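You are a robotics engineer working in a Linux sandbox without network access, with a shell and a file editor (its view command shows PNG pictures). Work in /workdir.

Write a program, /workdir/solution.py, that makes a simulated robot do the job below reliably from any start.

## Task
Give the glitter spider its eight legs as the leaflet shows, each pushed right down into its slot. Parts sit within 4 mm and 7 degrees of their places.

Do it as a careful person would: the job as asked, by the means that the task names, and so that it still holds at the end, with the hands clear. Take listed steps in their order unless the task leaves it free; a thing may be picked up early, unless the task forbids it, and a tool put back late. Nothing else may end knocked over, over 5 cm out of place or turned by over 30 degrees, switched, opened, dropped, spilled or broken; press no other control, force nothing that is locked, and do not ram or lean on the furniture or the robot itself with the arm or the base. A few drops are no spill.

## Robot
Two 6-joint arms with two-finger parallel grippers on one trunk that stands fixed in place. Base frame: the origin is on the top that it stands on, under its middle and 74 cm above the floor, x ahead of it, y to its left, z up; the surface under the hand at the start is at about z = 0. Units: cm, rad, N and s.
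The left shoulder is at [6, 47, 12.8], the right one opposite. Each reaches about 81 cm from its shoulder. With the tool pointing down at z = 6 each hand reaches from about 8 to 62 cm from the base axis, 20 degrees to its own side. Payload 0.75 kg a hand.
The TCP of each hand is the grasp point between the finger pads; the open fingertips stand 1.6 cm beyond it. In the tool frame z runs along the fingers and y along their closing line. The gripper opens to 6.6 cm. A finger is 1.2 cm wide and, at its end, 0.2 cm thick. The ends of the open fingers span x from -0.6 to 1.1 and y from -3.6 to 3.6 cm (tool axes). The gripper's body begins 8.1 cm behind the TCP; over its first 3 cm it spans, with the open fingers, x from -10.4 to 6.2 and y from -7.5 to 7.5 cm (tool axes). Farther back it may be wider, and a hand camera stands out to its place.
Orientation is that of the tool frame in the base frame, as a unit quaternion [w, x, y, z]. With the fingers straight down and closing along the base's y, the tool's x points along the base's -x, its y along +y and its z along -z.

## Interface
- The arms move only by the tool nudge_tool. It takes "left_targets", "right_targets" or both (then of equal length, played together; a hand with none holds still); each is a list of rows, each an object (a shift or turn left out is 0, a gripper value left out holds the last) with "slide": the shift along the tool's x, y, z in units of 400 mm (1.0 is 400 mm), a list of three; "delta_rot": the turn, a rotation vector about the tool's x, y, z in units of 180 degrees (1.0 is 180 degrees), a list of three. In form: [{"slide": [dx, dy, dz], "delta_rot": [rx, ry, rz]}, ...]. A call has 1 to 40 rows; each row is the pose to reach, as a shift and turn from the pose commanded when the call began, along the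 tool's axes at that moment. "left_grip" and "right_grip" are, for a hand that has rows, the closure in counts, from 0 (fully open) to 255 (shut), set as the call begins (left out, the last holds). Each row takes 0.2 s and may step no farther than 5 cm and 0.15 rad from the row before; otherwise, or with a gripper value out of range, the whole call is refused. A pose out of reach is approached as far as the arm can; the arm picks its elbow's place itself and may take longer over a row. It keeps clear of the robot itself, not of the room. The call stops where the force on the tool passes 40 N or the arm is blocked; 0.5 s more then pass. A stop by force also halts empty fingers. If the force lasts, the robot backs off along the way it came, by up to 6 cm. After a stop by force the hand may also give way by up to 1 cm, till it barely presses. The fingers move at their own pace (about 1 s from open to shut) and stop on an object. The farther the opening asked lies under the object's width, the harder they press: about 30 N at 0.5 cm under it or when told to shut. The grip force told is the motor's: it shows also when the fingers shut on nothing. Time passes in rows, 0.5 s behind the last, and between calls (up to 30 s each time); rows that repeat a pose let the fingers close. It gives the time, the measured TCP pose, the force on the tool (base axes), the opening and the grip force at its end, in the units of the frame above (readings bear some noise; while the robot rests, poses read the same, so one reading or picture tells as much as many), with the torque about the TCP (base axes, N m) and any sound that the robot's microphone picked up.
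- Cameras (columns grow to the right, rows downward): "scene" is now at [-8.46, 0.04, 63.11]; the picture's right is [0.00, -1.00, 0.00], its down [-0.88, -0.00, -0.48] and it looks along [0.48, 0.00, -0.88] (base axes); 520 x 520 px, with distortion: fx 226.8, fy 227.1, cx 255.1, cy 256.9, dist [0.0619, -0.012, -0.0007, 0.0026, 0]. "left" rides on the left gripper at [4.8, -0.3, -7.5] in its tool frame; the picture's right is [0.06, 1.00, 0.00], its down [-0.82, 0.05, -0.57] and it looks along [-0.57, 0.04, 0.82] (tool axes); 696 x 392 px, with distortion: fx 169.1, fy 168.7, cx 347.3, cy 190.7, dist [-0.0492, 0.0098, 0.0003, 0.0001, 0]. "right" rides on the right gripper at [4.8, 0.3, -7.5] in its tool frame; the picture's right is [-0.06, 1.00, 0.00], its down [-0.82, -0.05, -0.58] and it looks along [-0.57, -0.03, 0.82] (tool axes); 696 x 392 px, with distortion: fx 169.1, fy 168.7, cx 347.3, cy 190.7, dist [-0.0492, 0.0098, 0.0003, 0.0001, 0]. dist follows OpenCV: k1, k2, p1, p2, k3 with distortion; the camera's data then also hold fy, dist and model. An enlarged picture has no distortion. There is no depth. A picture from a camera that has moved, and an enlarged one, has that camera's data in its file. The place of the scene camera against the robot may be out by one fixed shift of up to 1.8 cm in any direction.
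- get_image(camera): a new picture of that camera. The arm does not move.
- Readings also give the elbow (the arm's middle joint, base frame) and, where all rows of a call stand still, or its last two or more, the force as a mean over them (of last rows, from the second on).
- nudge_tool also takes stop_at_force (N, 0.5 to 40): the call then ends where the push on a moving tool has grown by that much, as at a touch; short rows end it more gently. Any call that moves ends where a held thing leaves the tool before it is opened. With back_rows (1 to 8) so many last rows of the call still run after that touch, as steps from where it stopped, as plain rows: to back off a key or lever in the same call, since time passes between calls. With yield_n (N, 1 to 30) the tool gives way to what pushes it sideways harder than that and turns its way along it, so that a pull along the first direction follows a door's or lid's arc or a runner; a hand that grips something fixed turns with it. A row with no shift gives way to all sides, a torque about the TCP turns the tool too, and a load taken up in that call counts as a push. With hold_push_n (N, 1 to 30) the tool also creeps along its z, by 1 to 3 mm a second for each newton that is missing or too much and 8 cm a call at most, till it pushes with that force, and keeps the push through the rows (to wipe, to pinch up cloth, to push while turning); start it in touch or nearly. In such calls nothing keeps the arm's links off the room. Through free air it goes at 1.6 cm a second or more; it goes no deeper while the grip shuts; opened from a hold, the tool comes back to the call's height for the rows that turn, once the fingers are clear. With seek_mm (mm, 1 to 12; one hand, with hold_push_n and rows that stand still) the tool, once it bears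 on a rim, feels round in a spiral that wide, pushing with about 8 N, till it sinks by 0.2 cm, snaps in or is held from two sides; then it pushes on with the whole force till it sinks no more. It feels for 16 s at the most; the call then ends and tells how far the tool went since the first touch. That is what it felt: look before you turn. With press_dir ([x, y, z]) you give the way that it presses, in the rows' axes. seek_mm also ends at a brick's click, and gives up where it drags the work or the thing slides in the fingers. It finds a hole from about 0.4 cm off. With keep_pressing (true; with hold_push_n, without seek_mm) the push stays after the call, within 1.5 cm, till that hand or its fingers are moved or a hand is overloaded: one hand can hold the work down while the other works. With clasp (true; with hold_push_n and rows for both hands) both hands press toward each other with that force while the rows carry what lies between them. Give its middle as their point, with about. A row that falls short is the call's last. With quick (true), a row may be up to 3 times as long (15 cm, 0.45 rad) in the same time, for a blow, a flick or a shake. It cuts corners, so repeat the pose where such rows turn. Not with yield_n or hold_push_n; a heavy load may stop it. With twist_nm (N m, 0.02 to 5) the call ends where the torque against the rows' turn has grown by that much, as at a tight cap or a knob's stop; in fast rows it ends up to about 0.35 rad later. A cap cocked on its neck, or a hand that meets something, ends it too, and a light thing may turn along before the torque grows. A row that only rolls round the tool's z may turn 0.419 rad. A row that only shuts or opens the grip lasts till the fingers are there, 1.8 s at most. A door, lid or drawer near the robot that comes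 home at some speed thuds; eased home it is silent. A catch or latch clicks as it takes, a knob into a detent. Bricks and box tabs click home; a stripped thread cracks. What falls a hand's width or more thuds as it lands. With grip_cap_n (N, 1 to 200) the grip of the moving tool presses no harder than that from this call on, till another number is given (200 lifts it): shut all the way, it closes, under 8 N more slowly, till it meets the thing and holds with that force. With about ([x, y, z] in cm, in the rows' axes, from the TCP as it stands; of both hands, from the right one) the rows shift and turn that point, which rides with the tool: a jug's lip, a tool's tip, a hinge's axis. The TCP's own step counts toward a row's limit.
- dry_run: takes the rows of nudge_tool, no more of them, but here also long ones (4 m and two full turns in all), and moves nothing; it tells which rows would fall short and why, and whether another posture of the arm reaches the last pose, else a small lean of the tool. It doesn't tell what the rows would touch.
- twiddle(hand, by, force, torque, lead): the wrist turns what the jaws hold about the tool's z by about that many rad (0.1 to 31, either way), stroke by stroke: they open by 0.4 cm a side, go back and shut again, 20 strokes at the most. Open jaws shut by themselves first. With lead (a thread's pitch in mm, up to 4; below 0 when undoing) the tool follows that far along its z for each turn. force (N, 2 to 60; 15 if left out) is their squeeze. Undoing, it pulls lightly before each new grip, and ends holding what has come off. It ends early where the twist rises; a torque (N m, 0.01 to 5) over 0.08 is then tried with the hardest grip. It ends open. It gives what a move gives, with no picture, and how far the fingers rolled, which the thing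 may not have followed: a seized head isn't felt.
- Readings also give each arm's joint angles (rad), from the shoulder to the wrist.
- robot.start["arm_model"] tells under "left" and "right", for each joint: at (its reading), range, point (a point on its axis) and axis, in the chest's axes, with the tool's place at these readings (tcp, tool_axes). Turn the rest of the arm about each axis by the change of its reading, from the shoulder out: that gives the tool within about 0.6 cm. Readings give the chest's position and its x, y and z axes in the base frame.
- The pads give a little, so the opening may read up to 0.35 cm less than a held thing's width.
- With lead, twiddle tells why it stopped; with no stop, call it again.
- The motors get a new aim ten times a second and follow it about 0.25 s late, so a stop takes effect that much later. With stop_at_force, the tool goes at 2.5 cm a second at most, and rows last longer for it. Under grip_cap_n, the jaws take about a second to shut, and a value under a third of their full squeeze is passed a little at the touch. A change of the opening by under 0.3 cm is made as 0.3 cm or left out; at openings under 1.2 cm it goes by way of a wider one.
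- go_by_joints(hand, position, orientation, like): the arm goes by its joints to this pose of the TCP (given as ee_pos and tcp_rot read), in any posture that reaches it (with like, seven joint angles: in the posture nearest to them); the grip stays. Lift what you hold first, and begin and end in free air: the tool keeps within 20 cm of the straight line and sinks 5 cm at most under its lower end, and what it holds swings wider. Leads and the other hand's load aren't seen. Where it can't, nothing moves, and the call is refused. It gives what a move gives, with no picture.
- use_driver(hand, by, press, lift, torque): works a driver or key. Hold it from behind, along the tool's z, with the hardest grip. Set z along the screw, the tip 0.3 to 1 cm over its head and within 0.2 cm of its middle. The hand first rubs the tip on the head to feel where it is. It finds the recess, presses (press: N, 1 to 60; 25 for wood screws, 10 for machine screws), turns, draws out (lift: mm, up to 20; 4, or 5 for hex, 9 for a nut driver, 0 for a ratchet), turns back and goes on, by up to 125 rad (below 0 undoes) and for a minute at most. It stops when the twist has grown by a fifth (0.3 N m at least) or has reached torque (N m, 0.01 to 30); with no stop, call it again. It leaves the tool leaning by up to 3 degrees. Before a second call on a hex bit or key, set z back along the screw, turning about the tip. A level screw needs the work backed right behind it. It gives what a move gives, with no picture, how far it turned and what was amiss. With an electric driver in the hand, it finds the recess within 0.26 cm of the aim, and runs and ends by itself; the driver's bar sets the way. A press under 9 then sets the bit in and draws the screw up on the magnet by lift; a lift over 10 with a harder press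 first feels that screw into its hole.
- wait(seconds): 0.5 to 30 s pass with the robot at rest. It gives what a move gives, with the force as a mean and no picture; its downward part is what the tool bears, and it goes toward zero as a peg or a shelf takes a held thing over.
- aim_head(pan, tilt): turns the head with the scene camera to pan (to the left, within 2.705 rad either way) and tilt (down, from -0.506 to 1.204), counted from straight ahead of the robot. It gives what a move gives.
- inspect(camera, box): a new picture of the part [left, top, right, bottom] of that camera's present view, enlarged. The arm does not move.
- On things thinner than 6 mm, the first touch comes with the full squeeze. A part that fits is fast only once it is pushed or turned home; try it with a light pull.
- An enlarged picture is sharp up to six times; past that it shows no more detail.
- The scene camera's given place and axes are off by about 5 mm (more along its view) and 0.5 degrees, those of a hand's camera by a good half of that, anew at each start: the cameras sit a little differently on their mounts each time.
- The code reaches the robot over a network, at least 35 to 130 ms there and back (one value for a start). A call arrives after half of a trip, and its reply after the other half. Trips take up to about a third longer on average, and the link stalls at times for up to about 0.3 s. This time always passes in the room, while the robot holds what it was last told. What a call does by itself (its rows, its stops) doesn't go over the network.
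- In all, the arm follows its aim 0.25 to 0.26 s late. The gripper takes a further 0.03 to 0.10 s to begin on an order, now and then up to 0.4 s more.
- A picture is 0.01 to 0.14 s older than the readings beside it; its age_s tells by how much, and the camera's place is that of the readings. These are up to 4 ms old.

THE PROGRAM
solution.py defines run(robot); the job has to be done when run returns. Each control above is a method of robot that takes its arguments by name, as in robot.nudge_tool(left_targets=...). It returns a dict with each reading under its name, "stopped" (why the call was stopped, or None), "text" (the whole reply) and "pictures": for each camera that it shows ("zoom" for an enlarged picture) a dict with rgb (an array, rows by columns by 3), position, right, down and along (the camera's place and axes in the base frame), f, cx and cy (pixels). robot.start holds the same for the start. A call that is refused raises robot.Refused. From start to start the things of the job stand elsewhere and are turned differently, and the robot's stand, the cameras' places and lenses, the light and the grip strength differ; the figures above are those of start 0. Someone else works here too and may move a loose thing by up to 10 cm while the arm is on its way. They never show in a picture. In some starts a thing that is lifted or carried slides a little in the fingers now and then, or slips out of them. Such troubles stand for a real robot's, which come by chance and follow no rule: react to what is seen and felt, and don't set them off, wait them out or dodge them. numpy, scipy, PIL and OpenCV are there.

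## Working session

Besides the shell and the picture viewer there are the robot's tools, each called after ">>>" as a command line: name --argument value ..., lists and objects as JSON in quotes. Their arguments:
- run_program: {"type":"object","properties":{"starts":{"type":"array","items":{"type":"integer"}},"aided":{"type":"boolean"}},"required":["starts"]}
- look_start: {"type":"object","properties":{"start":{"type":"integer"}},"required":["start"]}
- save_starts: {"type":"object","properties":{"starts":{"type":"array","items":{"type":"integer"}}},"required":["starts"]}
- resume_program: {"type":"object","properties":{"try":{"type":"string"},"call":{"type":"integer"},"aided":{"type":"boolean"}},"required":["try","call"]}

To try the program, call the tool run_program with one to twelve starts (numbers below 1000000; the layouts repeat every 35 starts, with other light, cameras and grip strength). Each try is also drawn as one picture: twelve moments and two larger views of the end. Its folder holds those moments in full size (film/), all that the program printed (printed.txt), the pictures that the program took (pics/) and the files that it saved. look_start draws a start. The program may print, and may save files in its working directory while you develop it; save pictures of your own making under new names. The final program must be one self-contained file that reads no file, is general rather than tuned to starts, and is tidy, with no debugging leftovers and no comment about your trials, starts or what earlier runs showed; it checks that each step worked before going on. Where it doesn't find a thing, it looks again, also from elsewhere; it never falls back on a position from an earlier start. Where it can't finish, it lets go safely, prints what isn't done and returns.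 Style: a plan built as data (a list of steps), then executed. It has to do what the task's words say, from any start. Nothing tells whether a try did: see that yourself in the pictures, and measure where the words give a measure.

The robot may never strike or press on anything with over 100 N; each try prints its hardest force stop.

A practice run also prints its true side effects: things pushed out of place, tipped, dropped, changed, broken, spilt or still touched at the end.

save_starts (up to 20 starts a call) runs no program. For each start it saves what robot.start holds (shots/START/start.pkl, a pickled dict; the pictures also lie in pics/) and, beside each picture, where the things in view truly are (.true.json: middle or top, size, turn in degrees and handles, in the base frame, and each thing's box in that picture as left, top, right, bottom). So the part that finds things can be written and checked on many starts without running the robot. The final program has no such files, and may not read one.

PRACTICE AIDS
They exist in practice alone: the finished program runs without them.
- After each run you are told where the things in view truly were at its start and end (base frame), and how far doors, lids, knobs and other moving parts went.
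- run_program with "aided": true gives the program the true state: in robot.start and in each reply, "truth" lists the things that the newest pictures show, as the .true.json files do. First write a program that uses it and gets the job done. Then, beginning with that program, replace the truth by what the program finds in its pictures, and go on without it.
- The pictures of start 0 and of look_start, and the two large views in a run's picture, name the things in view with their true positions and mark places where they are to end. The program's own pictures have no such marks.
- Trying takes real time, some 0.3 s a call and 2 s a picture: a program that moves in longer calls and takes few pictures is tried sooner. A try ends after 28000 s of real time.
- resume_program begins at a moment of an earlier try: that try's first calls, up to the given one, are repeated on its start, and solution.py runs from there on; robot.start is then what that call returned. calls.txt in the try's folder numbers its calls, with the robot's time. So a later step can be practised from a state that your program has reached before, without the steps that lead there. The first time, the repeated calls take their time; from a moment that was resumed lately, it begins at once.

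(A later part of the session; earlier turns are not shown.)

```bash
cd /workdir && cat src/1_kit.py src/2_see.py
```

```text
"""Gives the glitter spider its eight legs, in the order of the leaflet.

The scene camera finds the body and the legs. The body is slid to where both arms can work on it,
and each arm learns its own errors by looking at the slots. Each leg is then drawn from its board,
steered into its slot by the hand's camera, pushed home and checked. Units: cm, rad, N.
"""
import contextlib
import itertools
from collections import namedtuple

import cv2
import numpy as np
from scipy.optimize import least_squares
from scipy.spatial.transform import Rotation

DEG = np.pi / 180

# ---------------------------------------------------------------------------------------- the kit

# Body frame: the middle of the slotted top, x toward the head.
BODY_TOP, BODY_RADIUS = 3.0, 4.7
SLOT_RING, SLOT_LENGTH, SLOT_WIDTH = 3.03, 1.7, 0.9
HEAD, HEAD_RADIUS = np.array([6.35, 0, -0.8]), 2.25
TAIL, TAIL_RADIUS = np.array([-8.7, 0, 0.5]), 4.4

# Each slot's bearing from the head, the leg that the leaflet gives it (long is purple, short orange), and
# the place (x, z) on that leg's thigh for the tool: as low as the leg's neighbour leaves room for the fingers.
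Slot = namedtuple("Slot", "name bearing kind thigh")
SLOTS = [Slot(f"{row} {side}", sign * bearing * DEG, kind, thigh)
         for row, bearing, kind, thigh in (("rear", 140, "long", (.85, 4.0)), ("third", 107, "short", (1.65, 5.3)),
                                           ("second", 73, "short", (1.2, 4.5)), ("front", 40, "long", (1.05, 4.6)))
         for side, sign in (("left", 1), ("right", -1))]

# Leg frame: on the tab's axis at the underside of the collar, x toward the foot, z up.
LEG_THICKNESS, TAB_DEPTH, BOARD_TOP = 0.8, 2.0, 4.2
ROOT = [(-.98, .9), (-.98, 0), (-.8, 0), (-.8, -1.8), (-.7, -2), (.7, -2), (.8, -1.8), (.8, 0), (1.2, 0), (1.2, .9)]
OUTLINE = {
    "long": np.array(ROOT + [(.96, .9), (2.04, 4.39), (4.94, 6.75), (8.29, 3.28), (10.82, -2.72), (11.1, -2.96),
                             (11.5, -2.85), (11.55, -2.45), (9.31, 3.89), (5.51, 8.41), (5.17, 8.6), (4.78, 8.59),
                             (4.4, 8.32), (.76, 5.22), (-.7, .9)]),
    "short": np.array(ROOT + [(.99, .9), (1.84, 3.13), (3.95, 4.59), (6.5, 2.24), (8.45, -2.75), (8.72, -2.97),
                              (9.1, -2.9), (9.17, -2.46), (7.56, 2.86), (4.55, 6.2), (4.18, 6.39), (3.75, 6.34),
                              (3.41, 6.09), (.61, 4.05), (-.7, .9)]),
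}
SPINE = {"long": np.array([(0, .45), (1.4, 4.8), (4.97, 7.7), (8.8, 3.6), (11.1, -2.4)]),
         "short": np.array([(0, .45), (1.22, 3.6), (3.98, 5.5), (7.03, 2.55), (8.75, -2.4)])}

# A leg somewhere in the room.
Leg = namedtuple("Leg", "kind pose")


# ------------------------------------------------------------------------------------------ poses

def pose(rotation=np.eye(3), position=(0, 0, 0)):
    matrix = np.eye(4)
    matrix[:3, :3], matrix[:3, 3] = rotation, position
    return matrix


def level(x=0.0, y=0.0, z=0.0, yaw=0.0):
    c, s = np.cos(yaw), np.sin(yaw)
    return pose([[c, -s, 0], [s, c, 0], [0, 0, 1]], (x, y, z))


def from_twist(twist):
    """The pose with this shift (three numbers) and rotation vector (three more)."""
    return pose(Rotation.from_rotvec(twist[3:]).as_matrix(), twist[:3])


def inverse(frame):
    return pose(frame[:3, :3].T, -frame[:3, :3].T @ frame[:3, 3])


def offset(frame, other):
    """The twist that leads from one pose to the other, in the axes of the first."""
    between = inverse(frame) @ other
    return np.r_[between[:3, 3], Rotation.from_matrix(between[:3, :3]).as_rotvec()]


def place(frame, points):
    return np.asarray(points, float) @ frame[:3, :3].T + frame[:3, 3]


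def heading(frame):
    return np.arctan2(frame[1, 0], frame[0, 0])


def wrap(angle):
    return (angle + np.pi) % (2 * np.pi) - np.pi


def raised(frame, height):
    return level(z=height) @ frame


def hand(x, y, z, yaw):
    """A tool that points down, with its camera looking along the yaw."""
    return level(x, y, z, yaw) @ np.diag([-1.0, 1, -1, 1])


def pitched(angle, point=(0, 0, 0)):
    """A turn about the y axis through a point; it takes a leg's foot down."""
    return level(*point) @ from_twist((0, 0, 0, 0, angle, 0)) @ inverse(level(*point))


def seat(slot):
    """A seated leg's pose in the body frame."""
    return level(yaw=slot.bearing) @ level(SLOT_RING)


def thigh_hold(slot):
    """The tool on the thigh of the leg for this slot, in the leg's frame."""
    return hand(slot.thigh[0], 0, slot.thigh[1], 0)


def upright(profile, y=0.0):
    """Points (x, z) of a leg's side view as points of the leg frame."""
    return np.c_[profile[:, 0], np.full(len(profile), y), profile[:, 1]]


def ring(radius, bearings, z=0.0):
    return np.c_[radius * np.cos(bearings), radius * np.sin(bearings), np.full(len(bearings), z)]


def corners(middle, half):
    return np.array(middle) + np.array(list(itertools.product((-1, 1), repeat=3))) * half


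def along(line, count):
    """Evenly spaced points on a polyline."""
    run = np.r_[0, np.cumsum(np.linalg.norm(np.diff(line, axis=0), axis=1))]
    return np.stack([np.interp(np.linspace(0, run[-1], count), run, column) for column in line.T], 1)


# --------------------------------------------------------------------------------------- pictures

def ramp(value, low, high):
    return np.clip((value - low) / (high - low), 0, 1)


def shade(rgb, name):
    """How much (0 to 1) white-balanced colours look "long" or "short" (a leg's), "plain" (neither) or "dark"."""
    r, g, b = rgb[..., 0], rgb[..., 1], rgb[..., 2]
    red, warm, blue = (r - g) / (r + g + 12), (r - b) / (r + b + 12), (b - g) / (b + g + 12)
    if name == "long":
        return ramp(blue, .08, .17) * ramp(red, .01, .06)
    if name == "short":
        return ramp(red - .28 * warm, .065, .105) * ramp(warm, .12, .22) * ramp(red, .13, .19)
    plain = (1 - shade(rgb, "long")) * (1 - shade(rgb, "short"))
    return plain * ramp(rgb.mean(-1), 95, 70) if name == "dark" else plain


def sample(image, pixels):
    pixels = np.float32(pixels)
    return cv2.remap(image, pixels[..., 0], pixels[..., 1], cv2.INTER_LINEAR, borderMode=cv2.BORDER_REPLICATE)


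class View:
    """A picture with its camera's lens and pose."""

    def __init__(self, picture, gain=1.0):
        self.rgb = np.float32(picture["rgb"] * np.float32(gain))
        self.size = np.array(self.rgb.shape[1::-1])
        self.focal = np.array([picture["f"], picture.get("fy", picture["f"])])
        self.centre = np.array([picture["cx"], picture["cy"]])
        self.lens = np.zeros(5) if picture.get("dist") is None else np.array(picture["dist"], float)
        u, _, v = np.linalg.svd(np.array([picture["right"], picture["down"], picture["along"]], float).T)
        self.pose = pose(u @ v, picture["position"])
        self.shades = {}

    def pixels(self, points):
        local = place(inverse(self.pose), points)
        depth = np.maximum(local[..., 2], 1e-3)
        x, y = local[..., 0] / depth, local[..., 1] / depth
        k1, k2, p1, p2, k3 = self.lens
        r2 = np.minimum(x * x + y * y, 8)
        swell = 1 + r2 * (k1 + r2 * (k2 + r2 * k3))
        return np.stack([x * swell + 2 * p1 * x * y + p2 * (r2 + 2 * x * x),
                         y * swell + 2 * p2 * x * y + p1 * (r2 + 2 * y * y)], -1) * self.focal + self.centre

    def holds(self, pixels, margin=0.0):
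        return ((pixels >= margin) & (pixels <= self.size - 1 - margin)).all(-1)

    def shade(self, name):
        if name not in self.shades:
            self.shades[name] = np.float32(shade(cv2.GaussianBlur(self.rgb, (0, 0), 0.8), name))
        return self.shades[name]

    def layer(self, name, cells, cell):
        """A shade on a level grid of cells; "hole" is what is narrow and much darker than its surroundings."""
        pixels = self.pixels(cells)
        if name != "hole":
            return sample(self.shade(name), pixels) * self.holds(pixels)
        grey = sample(self.rgb.mean(2), pixels) + 5
        surroundings = cv2.morphologyEx(grey, cv2.MORPH_CLOSE, np.ones((2 * int(.8 / cell) + 1,) * 2))
        return np.float32(ramp(grey / surroundings, .75, .55)) * self.layer("plain", cells, cell)

    def box(self, points, margin=0):
        pixels = self.pixels(points)
        low = np.clip(pixels.min(0) - margin, 0, self.size - 20)
        return [int(value) for value in (*low, *np.clip(pixels.max(0) + margin, low + 20, self.size))]

    def white_balance(self):
        """The gains that turn the table a neutral grey."""
        pixels = self.pixels(grid((8, 42), (-16, 16), 1.0))
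        shown = self.holds(pixels)
        colours = sample(self.rgb, pixels)[shown] if shown.sum() > 100 else self.rgb.reshape(-1, 3)
        light = colours.sum(1)
        return 160 / np.median(colours[light >= np.median(light)], 0)


def grid(xs, ys, cell):
    x, y = np.meshgrid(np.arange(xs[0], xs[1], cell), np.arange(ys[0], ys[1], cell), indexing="ij")
    return np.stack([x, y, 0 * x], -1)


# ---------------------------------------------------------------------------------- coarse search

def scan(views, marks, stances, xs, ys, cell, most=1):
    """The best (score, pose) of a thing that may stand in any of the stances anywhere over xs by ys.

    Marks are (points of the thing, shade, weight): each should show that shade, or not, if the weight is negative.
    """
    pad = int(max(np.linalg.norm(points, axis=1).max() for points, _, _ in marks) / cell) + 2
    cells = grid((xs[0] - pad * cell, xs[1] + pad * cell), (ys[0] - pad * cell, ys[1] + pad * cell), cell)
    rows, columns = cells.shape[0] - 2 * pad, cells.shape[1] - 2 * pad
    layers = {}

    def layer(name, storey):
        if (name, storey) not in layers:
            layers[name, storey] = np.max([view.layer(name, cells + [0, 0, storey * cell], cell) for view in views], 0)
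        return layers[name, storey]

    best, which = np.full((rows, columns), -9, np.float32), np.zeros((rows, columns), int)
    for index, stance in enumerate(stances):
        score = np.zeros((rows, columns), np.float32)
        for points, name, weight in marks:
            for i, j, storey in np.rint(place(stance, points) / cell).astype(int):
                score += np.float32(weight / len(points)) * layer(name, storey)[pad + i:, pad + j:][:rows, :columns]
        score = cv2.GaussianBlur(score, (0, 0), 0.8)
        which[score > best] = index
        np.maximum(best, score, out=best)
    found = []
    for _ in range(most):
        i, j = np.unravel_index(best.argmax(), best.shape)
        found.append((float(best[i, j]), level(*cells[pad + i, pad + j]) @ stances[which[i, j]]))
        cv2.circle(best, (int(j), int(i)), int(2 / cell), -9, -1)
    return found


def leg_marks(kind):
    """The leg's colour along its middle, out to its tips, and not beyond them; another leg may hide a part."""
    spine, foot = upright(along(SPINE[kind], 24)), SPINE[kind][-1]
    tips = np.array([(-.7, .3), (.9, .3), foot, SPINE[kind][2] + (0, .5)])
    beyond = np.array([(-1.7, 0), (-1.4, -.6), foot + (.7, -1.2), foot + (1.3, -.6)])
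    return [(spine, kind, 0.7), (upright(tips), kind, 0.3), (upright(beyond), kind, -0.3),
            (spine[::2], "short" if kind == "long" else "long", 0.35)]


def body_marks(fitted):
    """The free slots in the top between the dark head and tail, and the legs that are in."""
    bearings = np.array([slot.bearing for slot in SLOTS if slot not in fitted])
    between = np.array([0, 56, 90, 123, 180, -56, -90, -123]) * DEG
    round_about = np.arange(6) * 60 * DEG
    share = 0.6 / len(SLOTS)
    marks = [(HEAD + ring(1.0, round_about), "dark", 0.2), (TAIL + ring(1.6, round_about, 2.6), "dark", 0.2),
             (np.r_[ring(3.6, between), ring(1.0, round_about)], "hole", -0.7)]
    if len(bearings):
        marks.append((np.r_[ring(SLOT_RING - .4, bearings), ring(SLOT_RING + .4, bearings)], "hole",
                      share * len(bearings)))
    return marks + [(place(seat(slot), upright(along(SPINE[slot.kind], 10))), slot.kind, share) for slot in fitted]


# ----------------------------------------------------------------------------------- fits to edges

# Points of a model's edges, where the picture has them, the edges' normals there, and which were found.
Edges = namedtuple("Edges", "points pixels normals found")
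Fit = namedtuple("Fit", "pose count share")
FLAT = 0.13  # the sine of the angle under which a leg's face loses its colour


def behind_leg(kind, eye, points):
    """Which points a leg hides from the eye, all in the leg's frame."""
    outline, ray = OUTLINE[kind], points - eye
    across = np.where(np.abs(ray[:, 1]) < 1e-9, 1e-9, ray[:, 1])
    faces = (np.array([[-1], [1]]) * (LEG_THICKNESS / 2 - .01) - eye[1]) / across
    enter = np.maximum(faces.min(0), 0)[:, None]
    leave = np.minimum(faces.max(0), 1 - .06 / np.linalg.norm(ray, axis=1))[:, None]
    side, start = np.roll(outline, -1, 0) - outline, outline - eye[[0, 2]]
    cross = ray[:, [0]] * side[:, 1] - ray[:, [2]] * side[:, 0]
    cross = np.where(np.abs(cross) < 1e-12, 1e-12, cross)
    on_ray = (start[:, 0] * side[:, 1] - start[:, 1] * side[:, 0]) / cross
    on_side = (start[:, 0] * ray[:, [2]] - start[:, 1] * ray[:, [0]]) / cross
    meets = (on_side >= 0) & (on_side < 1)
    pierced = (meets & (on_ray > enter) & (on_ray < leave)).any(1)
    ends_inside = (meets & (on_ray > leave)).sum(1) % 2 == 1
    return (enter < leave)[:, 0] & (pierced | ends_inside)


def in_sight(view, points, legs):
    clear = np.ones(len(points), bool)
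    for leg in legs:
        to_leg = inverse(leg.pose)
        clear &= ~behind_leg(leg.kind, place(to_leg, view.pose[:3, 3]), place(to_leg, points))
    return clear


def cross_sections(view, frame, points, tangents, outward, length):
    """The picture's colours on short lines across a model's edges, from inside to outside."""
    pixels = view.pixels(place(frame, points))
    tangent = view.pixels(place(frame, points + .01 * tangents)) - pixels
    tangent /= np.linalg.norm(tangent, axis=1)[:, None] + 1e-12
    normals = np.c_[-tangent[:, 1], tangent[:, 0]]
    normals[((view.pixels(place(frame, points + .01 * outward)) - pixels) * normals).sum(1) < 0] *= -1
    steps = np.arange(-length, length + .01, .25)
    lines = pixels[:, None] + steps[None, :, None] * normals[:, None]
    colours = sum(sample(view.rgb, lines + k * tangent[:, None]) for k in (-1, 0, 1)) / 3
    return pixels, normals, steps, colours


def peaks(steps, contrast, merit):
    """For each line the place of the best edge, to a fraction of a pixel, with its index and its contrast."""
    index = np.arange(len(merit)), merit.argmax(1)
    near = np.abs(steps - steps[index[1]][:, None]) < 1.5
    weight = np.maximum(contrast - .35 * contrast[index][:, None], 0) * near + 1e-9
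    return (weight * steps).sum(1) / weight.sum(1), index, contrast[index]


def body_edges(fitted, held=()):
    """Measures the rims of the free slots and of the top, where no fitted or held leg is in the way."""
    points, tangents = [], []
    slot_corners = np.array([[-1, -1, 0], [1, -1, 0], [1, 1, 0], [-1, 1, 0]]) * [SLOT_LENGTH / 2, SLOT_WIDTH / 2, 0]
    for slot in SLOTS:
        rim = place(seat(slot), slot_corners)
        for a, b, count in zip(rim, np.roll(rim, -1, 0), (10, 6, 10, 6)) if slot not in fitted else ():
            points += [a + part * (b - a) for part in np.linspace(.12, .88, count)]
            tangents += [(b - a) / np.linalg.norm(b - a)] * count
    bearings = np.r_[32:150:3, 212:330:3] * DEG
    on_rim = np.arange(len(points) + len(bearings)) >= len(points)
    points = np.array(points + list(ring(BODY_RADIUS, bearings)))
    tangents = np.array(tangents + list(ring(1, bearings + np.pi / 2)))
    inward = np.cross([0, 0, 1], tangents)

    def measure(view, frame, reach):
        keep = view.holds(view.pixels(place(frame, points)), reach + 2)
        for aside in (.08, -.12):
            keep &= in_sight(view, place(frame, points + aside * inward), seated_legs(frame, fitted) + list(held))
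        if not keep.any():
            return None
        pixels, normals, steps, colours = cross_sections(view, frame, points[keep], tangents[keep], inward[keep],
                                                         reach + 1)
        grey = colours.mean(2)
        contrast = grey[:, :-4] - grey[:, 4:]
        contrast = np.where(on_rim[keep, None], np.abs(contrast), contrast)
        shift, _, strength = peaks(steps[2:-2], contrast, contrast * np.exp(-.5 * (steps[2:-2] / reach) ** 2))
        return Edges(points[keep], pixels + shift[:, None] * normals, normals, strength > 7)

    return measure


def leg_contour(kind, eye):
    """Points on a leg's edges as seen from the eye: their tangents, outward ways and whether they bound its colour.

    A face that is seen at a flat angle mirrors its surroundings, so there the crease before it is taken instead.
    """
    outline, half = OUTLINE[kind], LEG_THICKNESS / 2
    sides = np.roll(outline, -1, 0) - outline
    lengths = np.linalg.norm(sides, axis=1)
    normals = np.c_[sides[:, 1], -sides[:, 0]] / lengths[:, None]
    distances = np.linalg.norm(eye - upright(outline + sides / 2), axis=1)
    slants = ((eye[[0, 2]] - outline) * normals).sum(1) / distances
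    facing, vague = slants > FLAT, (slants <= FLAT) & (slants * lengths > .15)
    rows = []
    for i, (corner, (dx, dz), (nx, nz)) in enumerate(zip(outline, sides, normals)):
        for y in (-half, half):
            slant = (eye[1] * np.sign(y) - half) / distances[i]
            if (slant > FLAT) != facing[i] and lengths[i] > .3:
                count = max(1, int(lengths[i] / (.125 if i < len(ROOT) else .25)))
                outward = (nx, np.sign(y), nz) if not 0 < slant <= FLAT else (0, np.sign(y), 0)
                for part in ((np.arange(count) + .5) / count * (lengths[i] - .16) + .08) / lengths[i]:
                    rows.append((corner[0] + part * dx, y, corner[1] + part * dz, -nz, 0, nx, *outward,
                                 not .01 < slant <= FLAT))
        bounds = facing[i] != facing[i - 1]
        if (bounds and not vague[i] and not vague[i - 1]) or (facing[i] and normals[i] @ normals[i - 1] < .6):
            ox, oz = normals[i] + normals[i - 1]
            rows += [(corner[0], y, corner[1], 0, 1, 0, ox, 0, oz, bounds) for y in np.linspace(-.26, .26, 7)]
    rows = np.array(rows, float)
    return rows[:, :3], rows[:, 3:6], rows[:, 6:9], rows[:, 9] > 0


def leg_edges(kind, bare_tab=False, others=()):
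    """Measures a leg's edges; those of its colourless tab only if that is out of any slot.

    Others are legs that may hide it, posed in its own frame.
    """

    def measure(view, frame, reach):
        eye = place(inverse(frame), view.pose[:3, 3])
        points, tangents, outward, bounds = leg_contour(kind, eye)
        on_tab = (points[:, 0] < 3) & (points[:, 2] < -.03)
        on_seam = (points[:, 0] < 3) & (np.abs(points[:, 2]) <= .03)
        keep = ~behind_leg(kind, eye, points) & (bare_tab | ~on_tab)
        keep &= view.holds(view.pixels(place(frame, points)), reach + 3)
        keep &= in_sight(view, place(frame, points), [Leg(leg.kind, frame @ leg.pose) for leg in others])
        if not keep.any():
            return None
        on_tab, on_seam, bounds = on_tab[keep], on_seam[keep], (bounds & ~on_tab & ~on_seam)[keep]
        pixels, normals, steps, colours = cross_sections(view, frame, points[keep], tangents[keep], outward[keep],
                                                         reach + 2.5)
        contrast, steps = np.linalg.norm(colours[:, 12:-8] - colours[:, 8:-12], axis=2), steps[10:-10]
        tint = shade(colours, kind)
        inner, outer = tint[:, :-20], tint[:, 20:]
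        gate = np.select([bounds[:, None], on_seam[:, None], on_tab[:, None]],
                         [inner * (1 - outer), np.abs(inner - outer), (1 - inner) * (1 - outer)], inner)
        shift, index, strength = peaks(steps, contrast, contrast * gate * np.exp(-.7 * (steps / reach) ** 2))
        found = (gate[index] > .4) & (strength > 6) & (bounds | on_seam | (reach < 5))
        return Edges(points[keep], pixels + shift[:, None] * normals, normals, found)

    return measure


def seat_edges(slot, fitted):
    """Measures the leg in this slot, among the other fitted ones."""
    return leg_edges(slot.kind, others=seated_legs(inverse(seat(slot)), [other for other in fitted if other != slot]))


def joined(parts):
    """Measures several parts, each a measure and a pose, as one thing."""

    def measure(view, frame, reach):
        seen = [edges._replace(points=place(where, edges.points)) for part, where in parts
                for edges in [part(view, frame @ where, reach)] if edges is not None]
        return Edges(*map(np.concatenate, zip(*seen))) if seen else None

    return measure


def spider_edges(fitted):
    return joined([(body_edges(fitted), np.eye(4))] + [(seat_edges(slot, fitted), seat(slot)) for slot in fitted])


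def fit(measure, views, guess, spread, reaches=(16, 10, 6, 4, 2.5, 2.5)):
    """Moves a model from the guess, which may be out by about the spread (a twist), till its edges match."""
    frame, stiffness = guess, np.diag(1 / np.square(spread))
    for reach in reaches:
        seen = [(view, edges) for view in views for edges in [measure(view, frame, reach)] if edges is not None]
        if not seen:
            return Fit(guess, 0, 0.0)
        found = np.concatenate([edges.found for _, edges in seen])

        def misses(trial):
            return np.concatenate([((edges.pixels - view.pixels(place(trial, edges.points))) * edges.normals).sum(1)
                                   for view, edges in seen])

        for narrowing in (2, 3.5, 5, 6.5):
            miss = misses(frame)
            slopes = np.stack([(miss - misses(frame @ from_twist(axis * 1e-4))) / 1e-4 for axis in np.eye(6)], 1)
            weight = found / (1 + (miss * narrowing / reach) ** 2) / (.24 * reach) ** 2
            frame = frame @ from_twist(np.linalg.solve(slopes.T @ (slopes * weight[:, None]) + stiffness,
                                                       slopes.T @ (weight * miss) - stiffness @ offset(guess, frame)))
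    matched = found & (np.abs(misses(frame)) < 0.9)
    return Fit(frame, int(matched.sum()), float(matched.mean()))


def best_fit(measure, views, guesses, *arguments):
    return max((fit(measure, views, guess, *arguments) for guess in guesses), key=lambda match: match.count)


# ----------------------------------------------------------------------------------------- finders

def best_view(views, point):
    return min(views, key=lambda view: np.abs(view.pixels(point) / view.size - .5).max())


def find_legs(views, xs, ys, known):
    """The legs that stand in a board, the clearest first, but for the known ones."""
    stances = [level(z=BOARD_TOP, yaw=yaw) for yaw in np.arange(0, 360, 3) * DEG]
    candidates = []
    for kind in OUTLINE:
        for score, guess in scan(views, leg_marks(kind), stances, xs, ys, .25, most=14):
            view = best_view(views, place(guess, (4, 0, 3)))
            if score > .6:
                match = fit(leg_edges(kind), [view], guess, (1, 1, .2, .01, .01, .2), (8, 5, 3, 2.5))
                candidates.append((match, kind, view))
    legs = []
    for match, kind, view in sorted(candidates, key=lambda candidate: -candidate[0].share):
        spine = place(match.pose, upright(along(SPINE[kind], 20)))
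        eye = view.pose[:3, 3]
        unclaimed = in_sight(view, eye + 2 * (spine - eye), [leg for leg in known + legs if leg.kind == kind])
        if match.share > .45 and match.count > 40 and unclaimed.mean() > .55:
            legs.append(Leg(kind, match.pose))
    return legs


def find_body(views, xs, ys, fitted, heights=(BODY_TOP,), yaws=np.arange(0, 360, 5) * DEG, cell=.25):
    stances = [level(z=z, yaw=yaw) for z in heights for yaw in yaws]
    return scan(views, body_marks(fitted), stances, xs, ys, cell)[0]


def around(frame, doubt):
    """The ranges of x and of y within the doubt of a pose."""
    return [(middle - doubt, middle + doubt) for middle in frame[:2, 3]]


def seated_legs(body, slots):
    return [Leg(slot.kind, body @ seat(slot)) for slot in slots]
```

```bash
cd /workdir && cat src/3_room.py src/4_arm.py
```

```text
# ----------------------------------------------------------------------------------- room to work

SIDES = {"left": 1, "right": -1}
EASY_REACH, EASY_ROLL = 55.5, 172 * DEG
MAST_FOOT = 6.0
MAST_CLEARANCE = 19.0  # of the body's middle, so that a hand over any slot stays off the camera's mast


def shoulder(side):
    return np.array([6.0, 47.0 * SIDES[side]])


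def bearing_from(side, xy):
    away = xy - shoulder(side)
    return np.arctan2(away[..., 1], away[..., 0])


def arm_margin(side, xy, yaw):
    """How far (about cm) a hand that points down at this place and yaw is from the ends of its reach and its roll."""
    roll = np.abs(wrap(yaw - bearing_from(side, xy)))
    return np.minimum(EASY_REACH - np.linalg.norm(xy - shoulder(side), axis=-1), (EASY_ROLL - roll) / (4 * DEG))


def nearer_side(frame):
    return "left" if frame[1, 3] > 0 else "right"


def carried(spots, point):
    """Where a point of the body lies, for each spot (x, y, yaw) of the body."""
    c, s = np.cos(spots[:, 2]), np.sin(spots[:, 2])
    return spots[:, :2] + np.c_[c * point[0] - s * point[1], s * point[0] + c * point[1]]


def spot_of(frame):
    return np.array([frame[0, 3], frame[1, 3], heading(frame)])


def discs(slots):
    """The spider with legs in these slots as (middle, radius) of balls in the body frame."""
    balls = [(HEAD, HEAD_RADIUS), (TAIL, TAIL_RADIUS), (np.array([0, 0, -1.0]), BODY_RADIUS)]
    return balls + [(point, 0.5) for slot in slots for point in place(seat(slot), upright(along(SPINE[slot.kind], 12)))]


class Table:
    """How far each place on the table is from anything but the spider."""

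    XS, YS, CELL = (-4, 60), (-44, 44), 0.25

    def __init__(self, views, body, fitted):
        cells = grid(self.XS, self.YS, self.CELL)
        taken = np.zeros(cells.shape[:2], bool)
        for view in views:
            pixels = view.pixels(cells)
            colour = cv2.GaussianBlur(sample(cv2.GaussianBlur(view.rgb, (0, 0), 1), pixels), (0, 0), 0.8)
            grey = colour.mean(2)
            lines = grey < .88 * cv2.morphologyEx(grey, cv2.MORPH_CLOSE, np.ones((7, 7)))
            taken |= view.holds(pixels, 8) & (lines | (grey < 50) | (np.ptp(colour, axis=2) > .25 * grey + 8))
        eye = views[0].pose[:3, 3]
        rays = (cells - eye) / np.linalg.norm(cells - eye, axis=2, keepdims=True)
        for middle, radius in discs(fitted):
            middle = place(body, middle)
            taken &= np.linalg.norm(np.cross(rays, middle - eye), axis=2) > radius + 1.2
            taken &= np.linalg.norm(cells[..., :2] - middle[:2], axis=2) > radius + 1.0
        _, labels, stats, _ = cv2.connectedComponentsWithStats(np.uint8(taken))
        taken &= stats[labels, cv2.CC_STAT_AREA] > 30
        taken |= np.linalg.norm(cells, axis=2) < MAST_FOOT
        self.gaps = cv2.distanceTransform(np.uint8(~taken), cv2.DIST_L2, 5) * self.CELL

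    def gap(self, xy):
        index = np.rint((xy - (self.XS[0], self.YS[0])) / self.CELL).astype(int)
        index = np.clip(index, 0, np.array(self.gaps.shape) - 1)
        return self.gaps[index[..., 0], index[..., 1]]

    def clearance(self, spots, slots):
        return np.min([self.gap(carried(spots, middle)) - radius for middle, radius in discs(slots)], 0)


class Planner:
    """Chooses the body's place and the arm for each slot; the holder's side has the next slot's leg in hand."""

    def __init__(self, table, fitted, legs, holder):
        self.table, self.fitted, self.legs, self.holder = table, fitted, legs, holder
        self.empty = [slot for slot in SLOTS if slot not in fitted]

    def share_out(self, spots, kind):
        """For each spot, the best way to share the empty slots of a kind between the arms: margins and sides."""
        slots = [slot for slot in self.empty if slot.kind == kind]
        supply = [nearer_side(leg.pose) for leg in self.legs if leg.kind == kind]
        ways = [way for way in itertools.product(SIDES, repeat=len(slots))
                if slots[0] != self.empty[0] or self.holder in (None, way[0])]
        lacks = [sum(max(0, way.count(side) - supply.count(side)) for side in SIDES) for way in ways]
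        ways = [way for way, lack in zip(ways, lacks) if lack == min(lacks)]
        margin = {(side, slot): arm_margin(side, carried(spots, (seat(slot) @ thigh_hold(slot))[:2, 3]),
                                           spots[:, 2] + slot.bearing) for side in SIDES for slot in slots}
        margins = np.array([[margin[side, slot] for side, slot in zip(way, slots)] for way in ways])
        worth = margins.min(1) + 0.01 * margins.mean(1)
        return worth.max(0), [ways[index] for index in worth.argmax(0)]

    def next_side(self, here):
        return self.share_out(here[None], self.empty[0].kind)[1][0][0]

    def ease(self, spots):
        """The least margin, of room and of reach, that the rest of the job has with the body at each spot."""
        margins = [self.table.clearance(spots, SLOTS), np.linalg.norm(spots[:, :2], axis=1) - MAST_CLEARANCE]
        return np.min(margins + [self.share_out(spots, kind)[0] for kind in {slot.kind for slot in self.empty}], 0)

    def better_spots(self, here):
        """Spots with more ease to which the body can slide straight, the best first."""
        spots = np.array(list(itertools.product(np.arange(16, 36, .5), np.arange(-14, 14.1, .5),
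                                                here[2] + np.arange(-60, 61, 7.5) * DEG)))
        gain = np.minimum(self.ease(spots), 3.5) - self.ease(here[None])
        worth = gain - .03 * np.linalg.norm(spots[:, :2] - here[:2], axis=1) - .01 * np.abs(spots[:, 2] - here[2]) / DEG
        least = min(self.table.clearance(here[None], self.fitted)[0] - .3, 1.0)
        for index in np.argsort(-worth)[:3000]:
            way = np.linspace(here, spots[index], 30)
            if gain[index] > 0.7 and self.table.clearance(way, self.fitted).min() >= least:
                yield spots[index]

    def free_stance(self, side, body, near):
        """A level pose on the free table where this arm can stand a leg, if possible near the given pose."""
        spots = np.array(list(itertools.product(np.arange(6, 36.), np.arange(-38, 38.1), np.arange(0, 360, 15) * DEG)))
        margins = [np.linalg.norm(carried(spots, (x, 0)), axis=1) - 17 for x in (-3, 11)]
        for x, room in ((-3, 4), (1.5, 4.5), (6, 3), (11, 2.5)):
            xy = carried(spots, (x, 0))
            margins += [self.table.gap(xy) - room, xy[:, 0] - 3, 38 - xy[:, 0]]
            margins += [np.linalg.norm(xy - place(body, middle)[:2], axis=1) - radius - room
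                        for middle, radius in discs(self.fitted)]
            if x > 0:
                margins += [arm_margin(side, xy, spots[:, 2]) - 4, np.linalg.norm(xy - shoulder(side), axis=1) - 22]
        effort = np.linalg.norm(spots[:, :2] - near[:2, 3], axis=1) + 5 * np.abs(wrap(spots[:, 2] - heading(near)))
        x, y, yaw = spots[np.argmax(np.minimum(np.min(margins, 0), 1.5) - .02 * effort)]
        dbg("stance", x, y, yaw / DEG, np.min(margins, 0).max())  #dbg
        return level(x, y, 0, yaw)


# -------------------------------------------------------------------------------------- the robot

class Setback(Exception):
    """A step did not go as planned: the hands draw back, and it is tried again from a new look."""


class Link:
    """The robot, with its latest readings."""

    def __init__(self, robot):
        self.robot, self.state = robot, robot.start

    def call(self, control, **arguments):
        try:
            reply = getattr(self.robot, control)(**arguments)
        except self.robot.Refused as refusal:
            raise Setback(f"{control} was refused: {refusal}") from None
        if "left_ee_pos" in reply:
            self.state = reply
        dbg_call(control, arguments, reply)  #dbg
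        return reply


class SceneCamera:
    def __init__(self, link):
        self.link, self.shift = link, np.zeros(3)
        self.aimed, self.whole, self.gain = None, None, 1.0

    def aim(self, pan, tilt):
        if self.aimed != (pan, tilt):
            self.link.call("aim_head", pan=pan, tilt=tilt)
            self.whole = View(self.link.call("get_image", camera="scene")["pictures"]["scene"])
            self.aimed, self.gain = (pan, tilt), self.whole.white_balance()

    def look(self, points):
        reply = self.link.call("inspect", camera="scene", box=self.whole.box(points - self.shift))
        view = View(reply["pictures"]["zoom"], self.gain)
        view.pose[:3, 3] += self.shift
        return view


class Arm:
    """An arm whose true pose is its read one, corrected for its joints' zeros and its hand's mount."""

    JOINTS = [0, 1, 3, 4, 5, 6]
    STRETCH, WRIST, SHOULDER_HEIGHT = 60.0, 20.0, 12.8

    def __init__(self, link, side):
        self.link, self.side, self.sign = link, side, SIDES[side]
        self.model = link.robot.start["arm_model"][side]
        self.camera = View(link.robot.start["pictures"][side])
        self.gain = self.camera.white_balance()
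        self.mount = inverse(self.reading()) @ self.camera.pose
        self.errors = np.zeros(12)
        self.load = None  # a Leg, posed in the tool's frame

    def sense(self, name):
        return np.array(self.link.state[f"{self.side}_{name}"])

    def reading(self):
        w, x, y, z = self.sense("tcp_rot")
        return pose(Rotation.from_quat([x, y, z, w]).as_matrix(), self.sense("ee_pos"))

    def forward(self, angles):
        frame = level(z=self.SHOULDER_HEIGHT)
        for j in self.JOINTS:
            axis, point = np.array(self.model["axis"][j]), np.array(self.model["point"][j])
            turn = Rotation.from_rotvec(axis / np.linalg.norm(axis) * (angles[j] - self.model["at"][j])).as_matrix()
            frame = frame @ pose(turn, point - turn @ point)
        u, _, v = np.linalg.svd(np.array(self.model["tool_axes"]).T)
        return frame @ pose(u @ v, self.model["tcp"])

    def roll_at(self, frame, near=0.0):
        """About the last joint's angle at a pose, within half a turn of near."""
        roll = self.sign * (heading(frame) + np.pi - bearing_from(self.side, frame[:2, 3]))
        return near + wrap(roll - near)

    def solve(self, target, roll):
        angles = np.array([-self.sign * bearing_from(self.side, target[:2, 3]), .2, 0, 1.2, 0, 1.7, roll])
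        scale = np.array([1, 1, 1, 20, 20, 20])
        for _ in range(12):
            frame = self.forward(angles)
            miss = offset(frame, target) * scale
            if np.abs(miss).max() < 1e-3:
                break
            slopes = np.stack([offset(frame, self.forward(angles + np.eye(7)[j] * 1e-5)) * scale / 1e-5
                               for j in self.JOINTS], 1)
            change = np.linalg.solve(slopes.T @ slopes + .01 * np.eye(6), slopes.T @ miss)
            angles[self.JOINTS] += change * min(1, .5 / np.abs(change).max())
        return angles

    def correction(self, angles, errors):
        """The true pose of the fingers in the frame of the read one."""
        zeros = np.insert(errors[:6], 2, 0)
        return inverse(self.forward(angles)) @ self.forward(angles + zeros)

    def tool(self):
        return self.reading() @ self.correction(self.sense("joint angles"), self.errors)

    def held(self):
        return [Leg(self.load.kind, self.tool() @ self.load.pose)] if self.load else []

    def learn(self, sightings, body):
        """Finds the errors from sightings (reading, joint angles, the body seen from the camera); returns the body."""
        noise = np.array([.06, .06, .06, .004, .004, .003])
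        likely = np.array([.012, .012, .012, .04, .04, .05, .2, .2, .2, .004, .004, .004, 1.5, 1.5, .012])

        def moved(guess):
            return body @ level(guess[12], guess[13], 0, guess[14])

        def misses(guess):
            seen = [reading @ self.correction(angles, guess) @ from_twist(guess[6:12]) @ self.mount @ sight
                    for reading, angles, sight in sightings]
            return np.concatenate([offset(moved(guess), frame) / noise for frame in seen] + [guess / likely])

        solution = least_squares(misses, np.r_[self.errors, 0, 0, 0])
        self.errors = solution.x[:12]
        return moved(solution.x), float(np.sqrt(np.mean(solution.fun ** 2)))

    def look(self, points):
        self.camera.pose = self.tool() @ from_twist(self.errors[6:]) @ self.mount
        reply = self.link.call("inspect", camera=self.side, box=self.camera.box(points, 3))
        view = View(reply["pictures"]["zoom"], self.gain)
        view.pose = self.camera.pose
        return view

    def within_reach(self, target):
        """The target, drawn toward the shoulder as far as the arm needs."""
        away = target[:2, 3] - shoulder(self.side)
        distance = np.linalg.norm(away)
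        most = np.sqrt(self.STRETCH ** 2 - (target[2, 3] + self.WRIST - self.SHOULDER_HEIGHT) ** 2) - .7
        return level(*(away / distance * min(0, most - distance))) @ target

    def path(self, target, pace):
        """Rows to a true pose: straight, with the last joint kept inside its range."""
        start, roll = self.reading(), self.sense("joint angles")[6]
        end_roll, limit = self.roll_at(target), self.model["range"][6][1] - .5 * DEG
        if abs(self.roll_at(target, roll) - roll) < 25 * DEG and abs(self.roll_at(target, roll)) < limit + 12 * DEG:
            end_roll = self.roll_at(target, roll)
        angles = self.solve(target, end_roll) - np.insert(self.errors[:6], 2, 0)
        end = target @ inverse(self.correction(angles, self.errors))
        excess = angles[6] - np.clip(angles[6], -limit, limit)
        end = end @ level(yaw=self.sign * excess)

        def split(frame, near):
            tilt = offset(hand(*frame[:3, 3], heading(frame) + np.pi), frame)[3:]
            return np.r_[frame[:3, 3], self.roll_at(frame, near), tilt]

        first, last = split(start, roll), split(end, angles[6])
        for count in itertools.count(max(1, int(np.ceil(np.linalg.norm(last[:3] - first[:3]) / pace)))):
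            poses = [hand(*at[:3], bearing_from(self.side, at[:2]) + self.sign * at[3])
                     @ from_twist(np.r_[0, 0, 0, at[4:]]) for at in np.linspace(first, last, count + 1)]
            if count > abs(last[3] - first[3]) and all(np.linalg.norm(offset(a, b)[3:]) < .13
                                                       for a, b in zip(poses, poses[1:])):
                return [offset(start, frame) for frame in poses[1:]]

    def send(self, rows, **options):
        options[f"{self.side}_targets"] = [{"slide": [float(value) for value in row[:3] / 40],
                                            "delta_rot": [float(value) for value in row[3:] / np.pi]} for row in rows]
        stopped = self.link.call("nudge_tool", **options)["stopped"]
        if stopped:
            raise Setback(f"the {self.side} arm was stopped: {stopped}")

    def move(self, target, pace=3.0, **options):
        rows = self.path(target, pace)
        while len(rows) > 39:
            self.send(rows[:min(40, len(rows) // 2)], **options)
            rows = self.path(target, pace)
        self.send(rows + rows[-1:], **options)

    def shift(self, way, turn=(0, 0, 0), pace=0.25):
        """Moves the command by this much along the base's axes, wherever the tool has got to."""
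        to_tool = self.tool()[:3, :3].T
        count = int(np.ceil(max(np.linalg.norm(way) / pace, np.linalg.norm(turn) / .1, 1)))
        rows = list(np.linspace(0, np.r_[to_tool @ way, to_tool @ turn], count + 1)[1:])
        self.send(rows + rows[-1:])

    def settle(self, target, tolerance):
        for _ in range(4):
            if np.abs(offset(self.tool(), target)[:3]).max() < tolerance:
                break
            self.move(target)

    def grip(self, width):
        """Sets the opening; returns what it has become."""
        self.send([np.zeros(6)], **{f"{self.side}_grip": int(round(255 * (1 - width / 6.6)))})
        return float(self.sense("width"))
```

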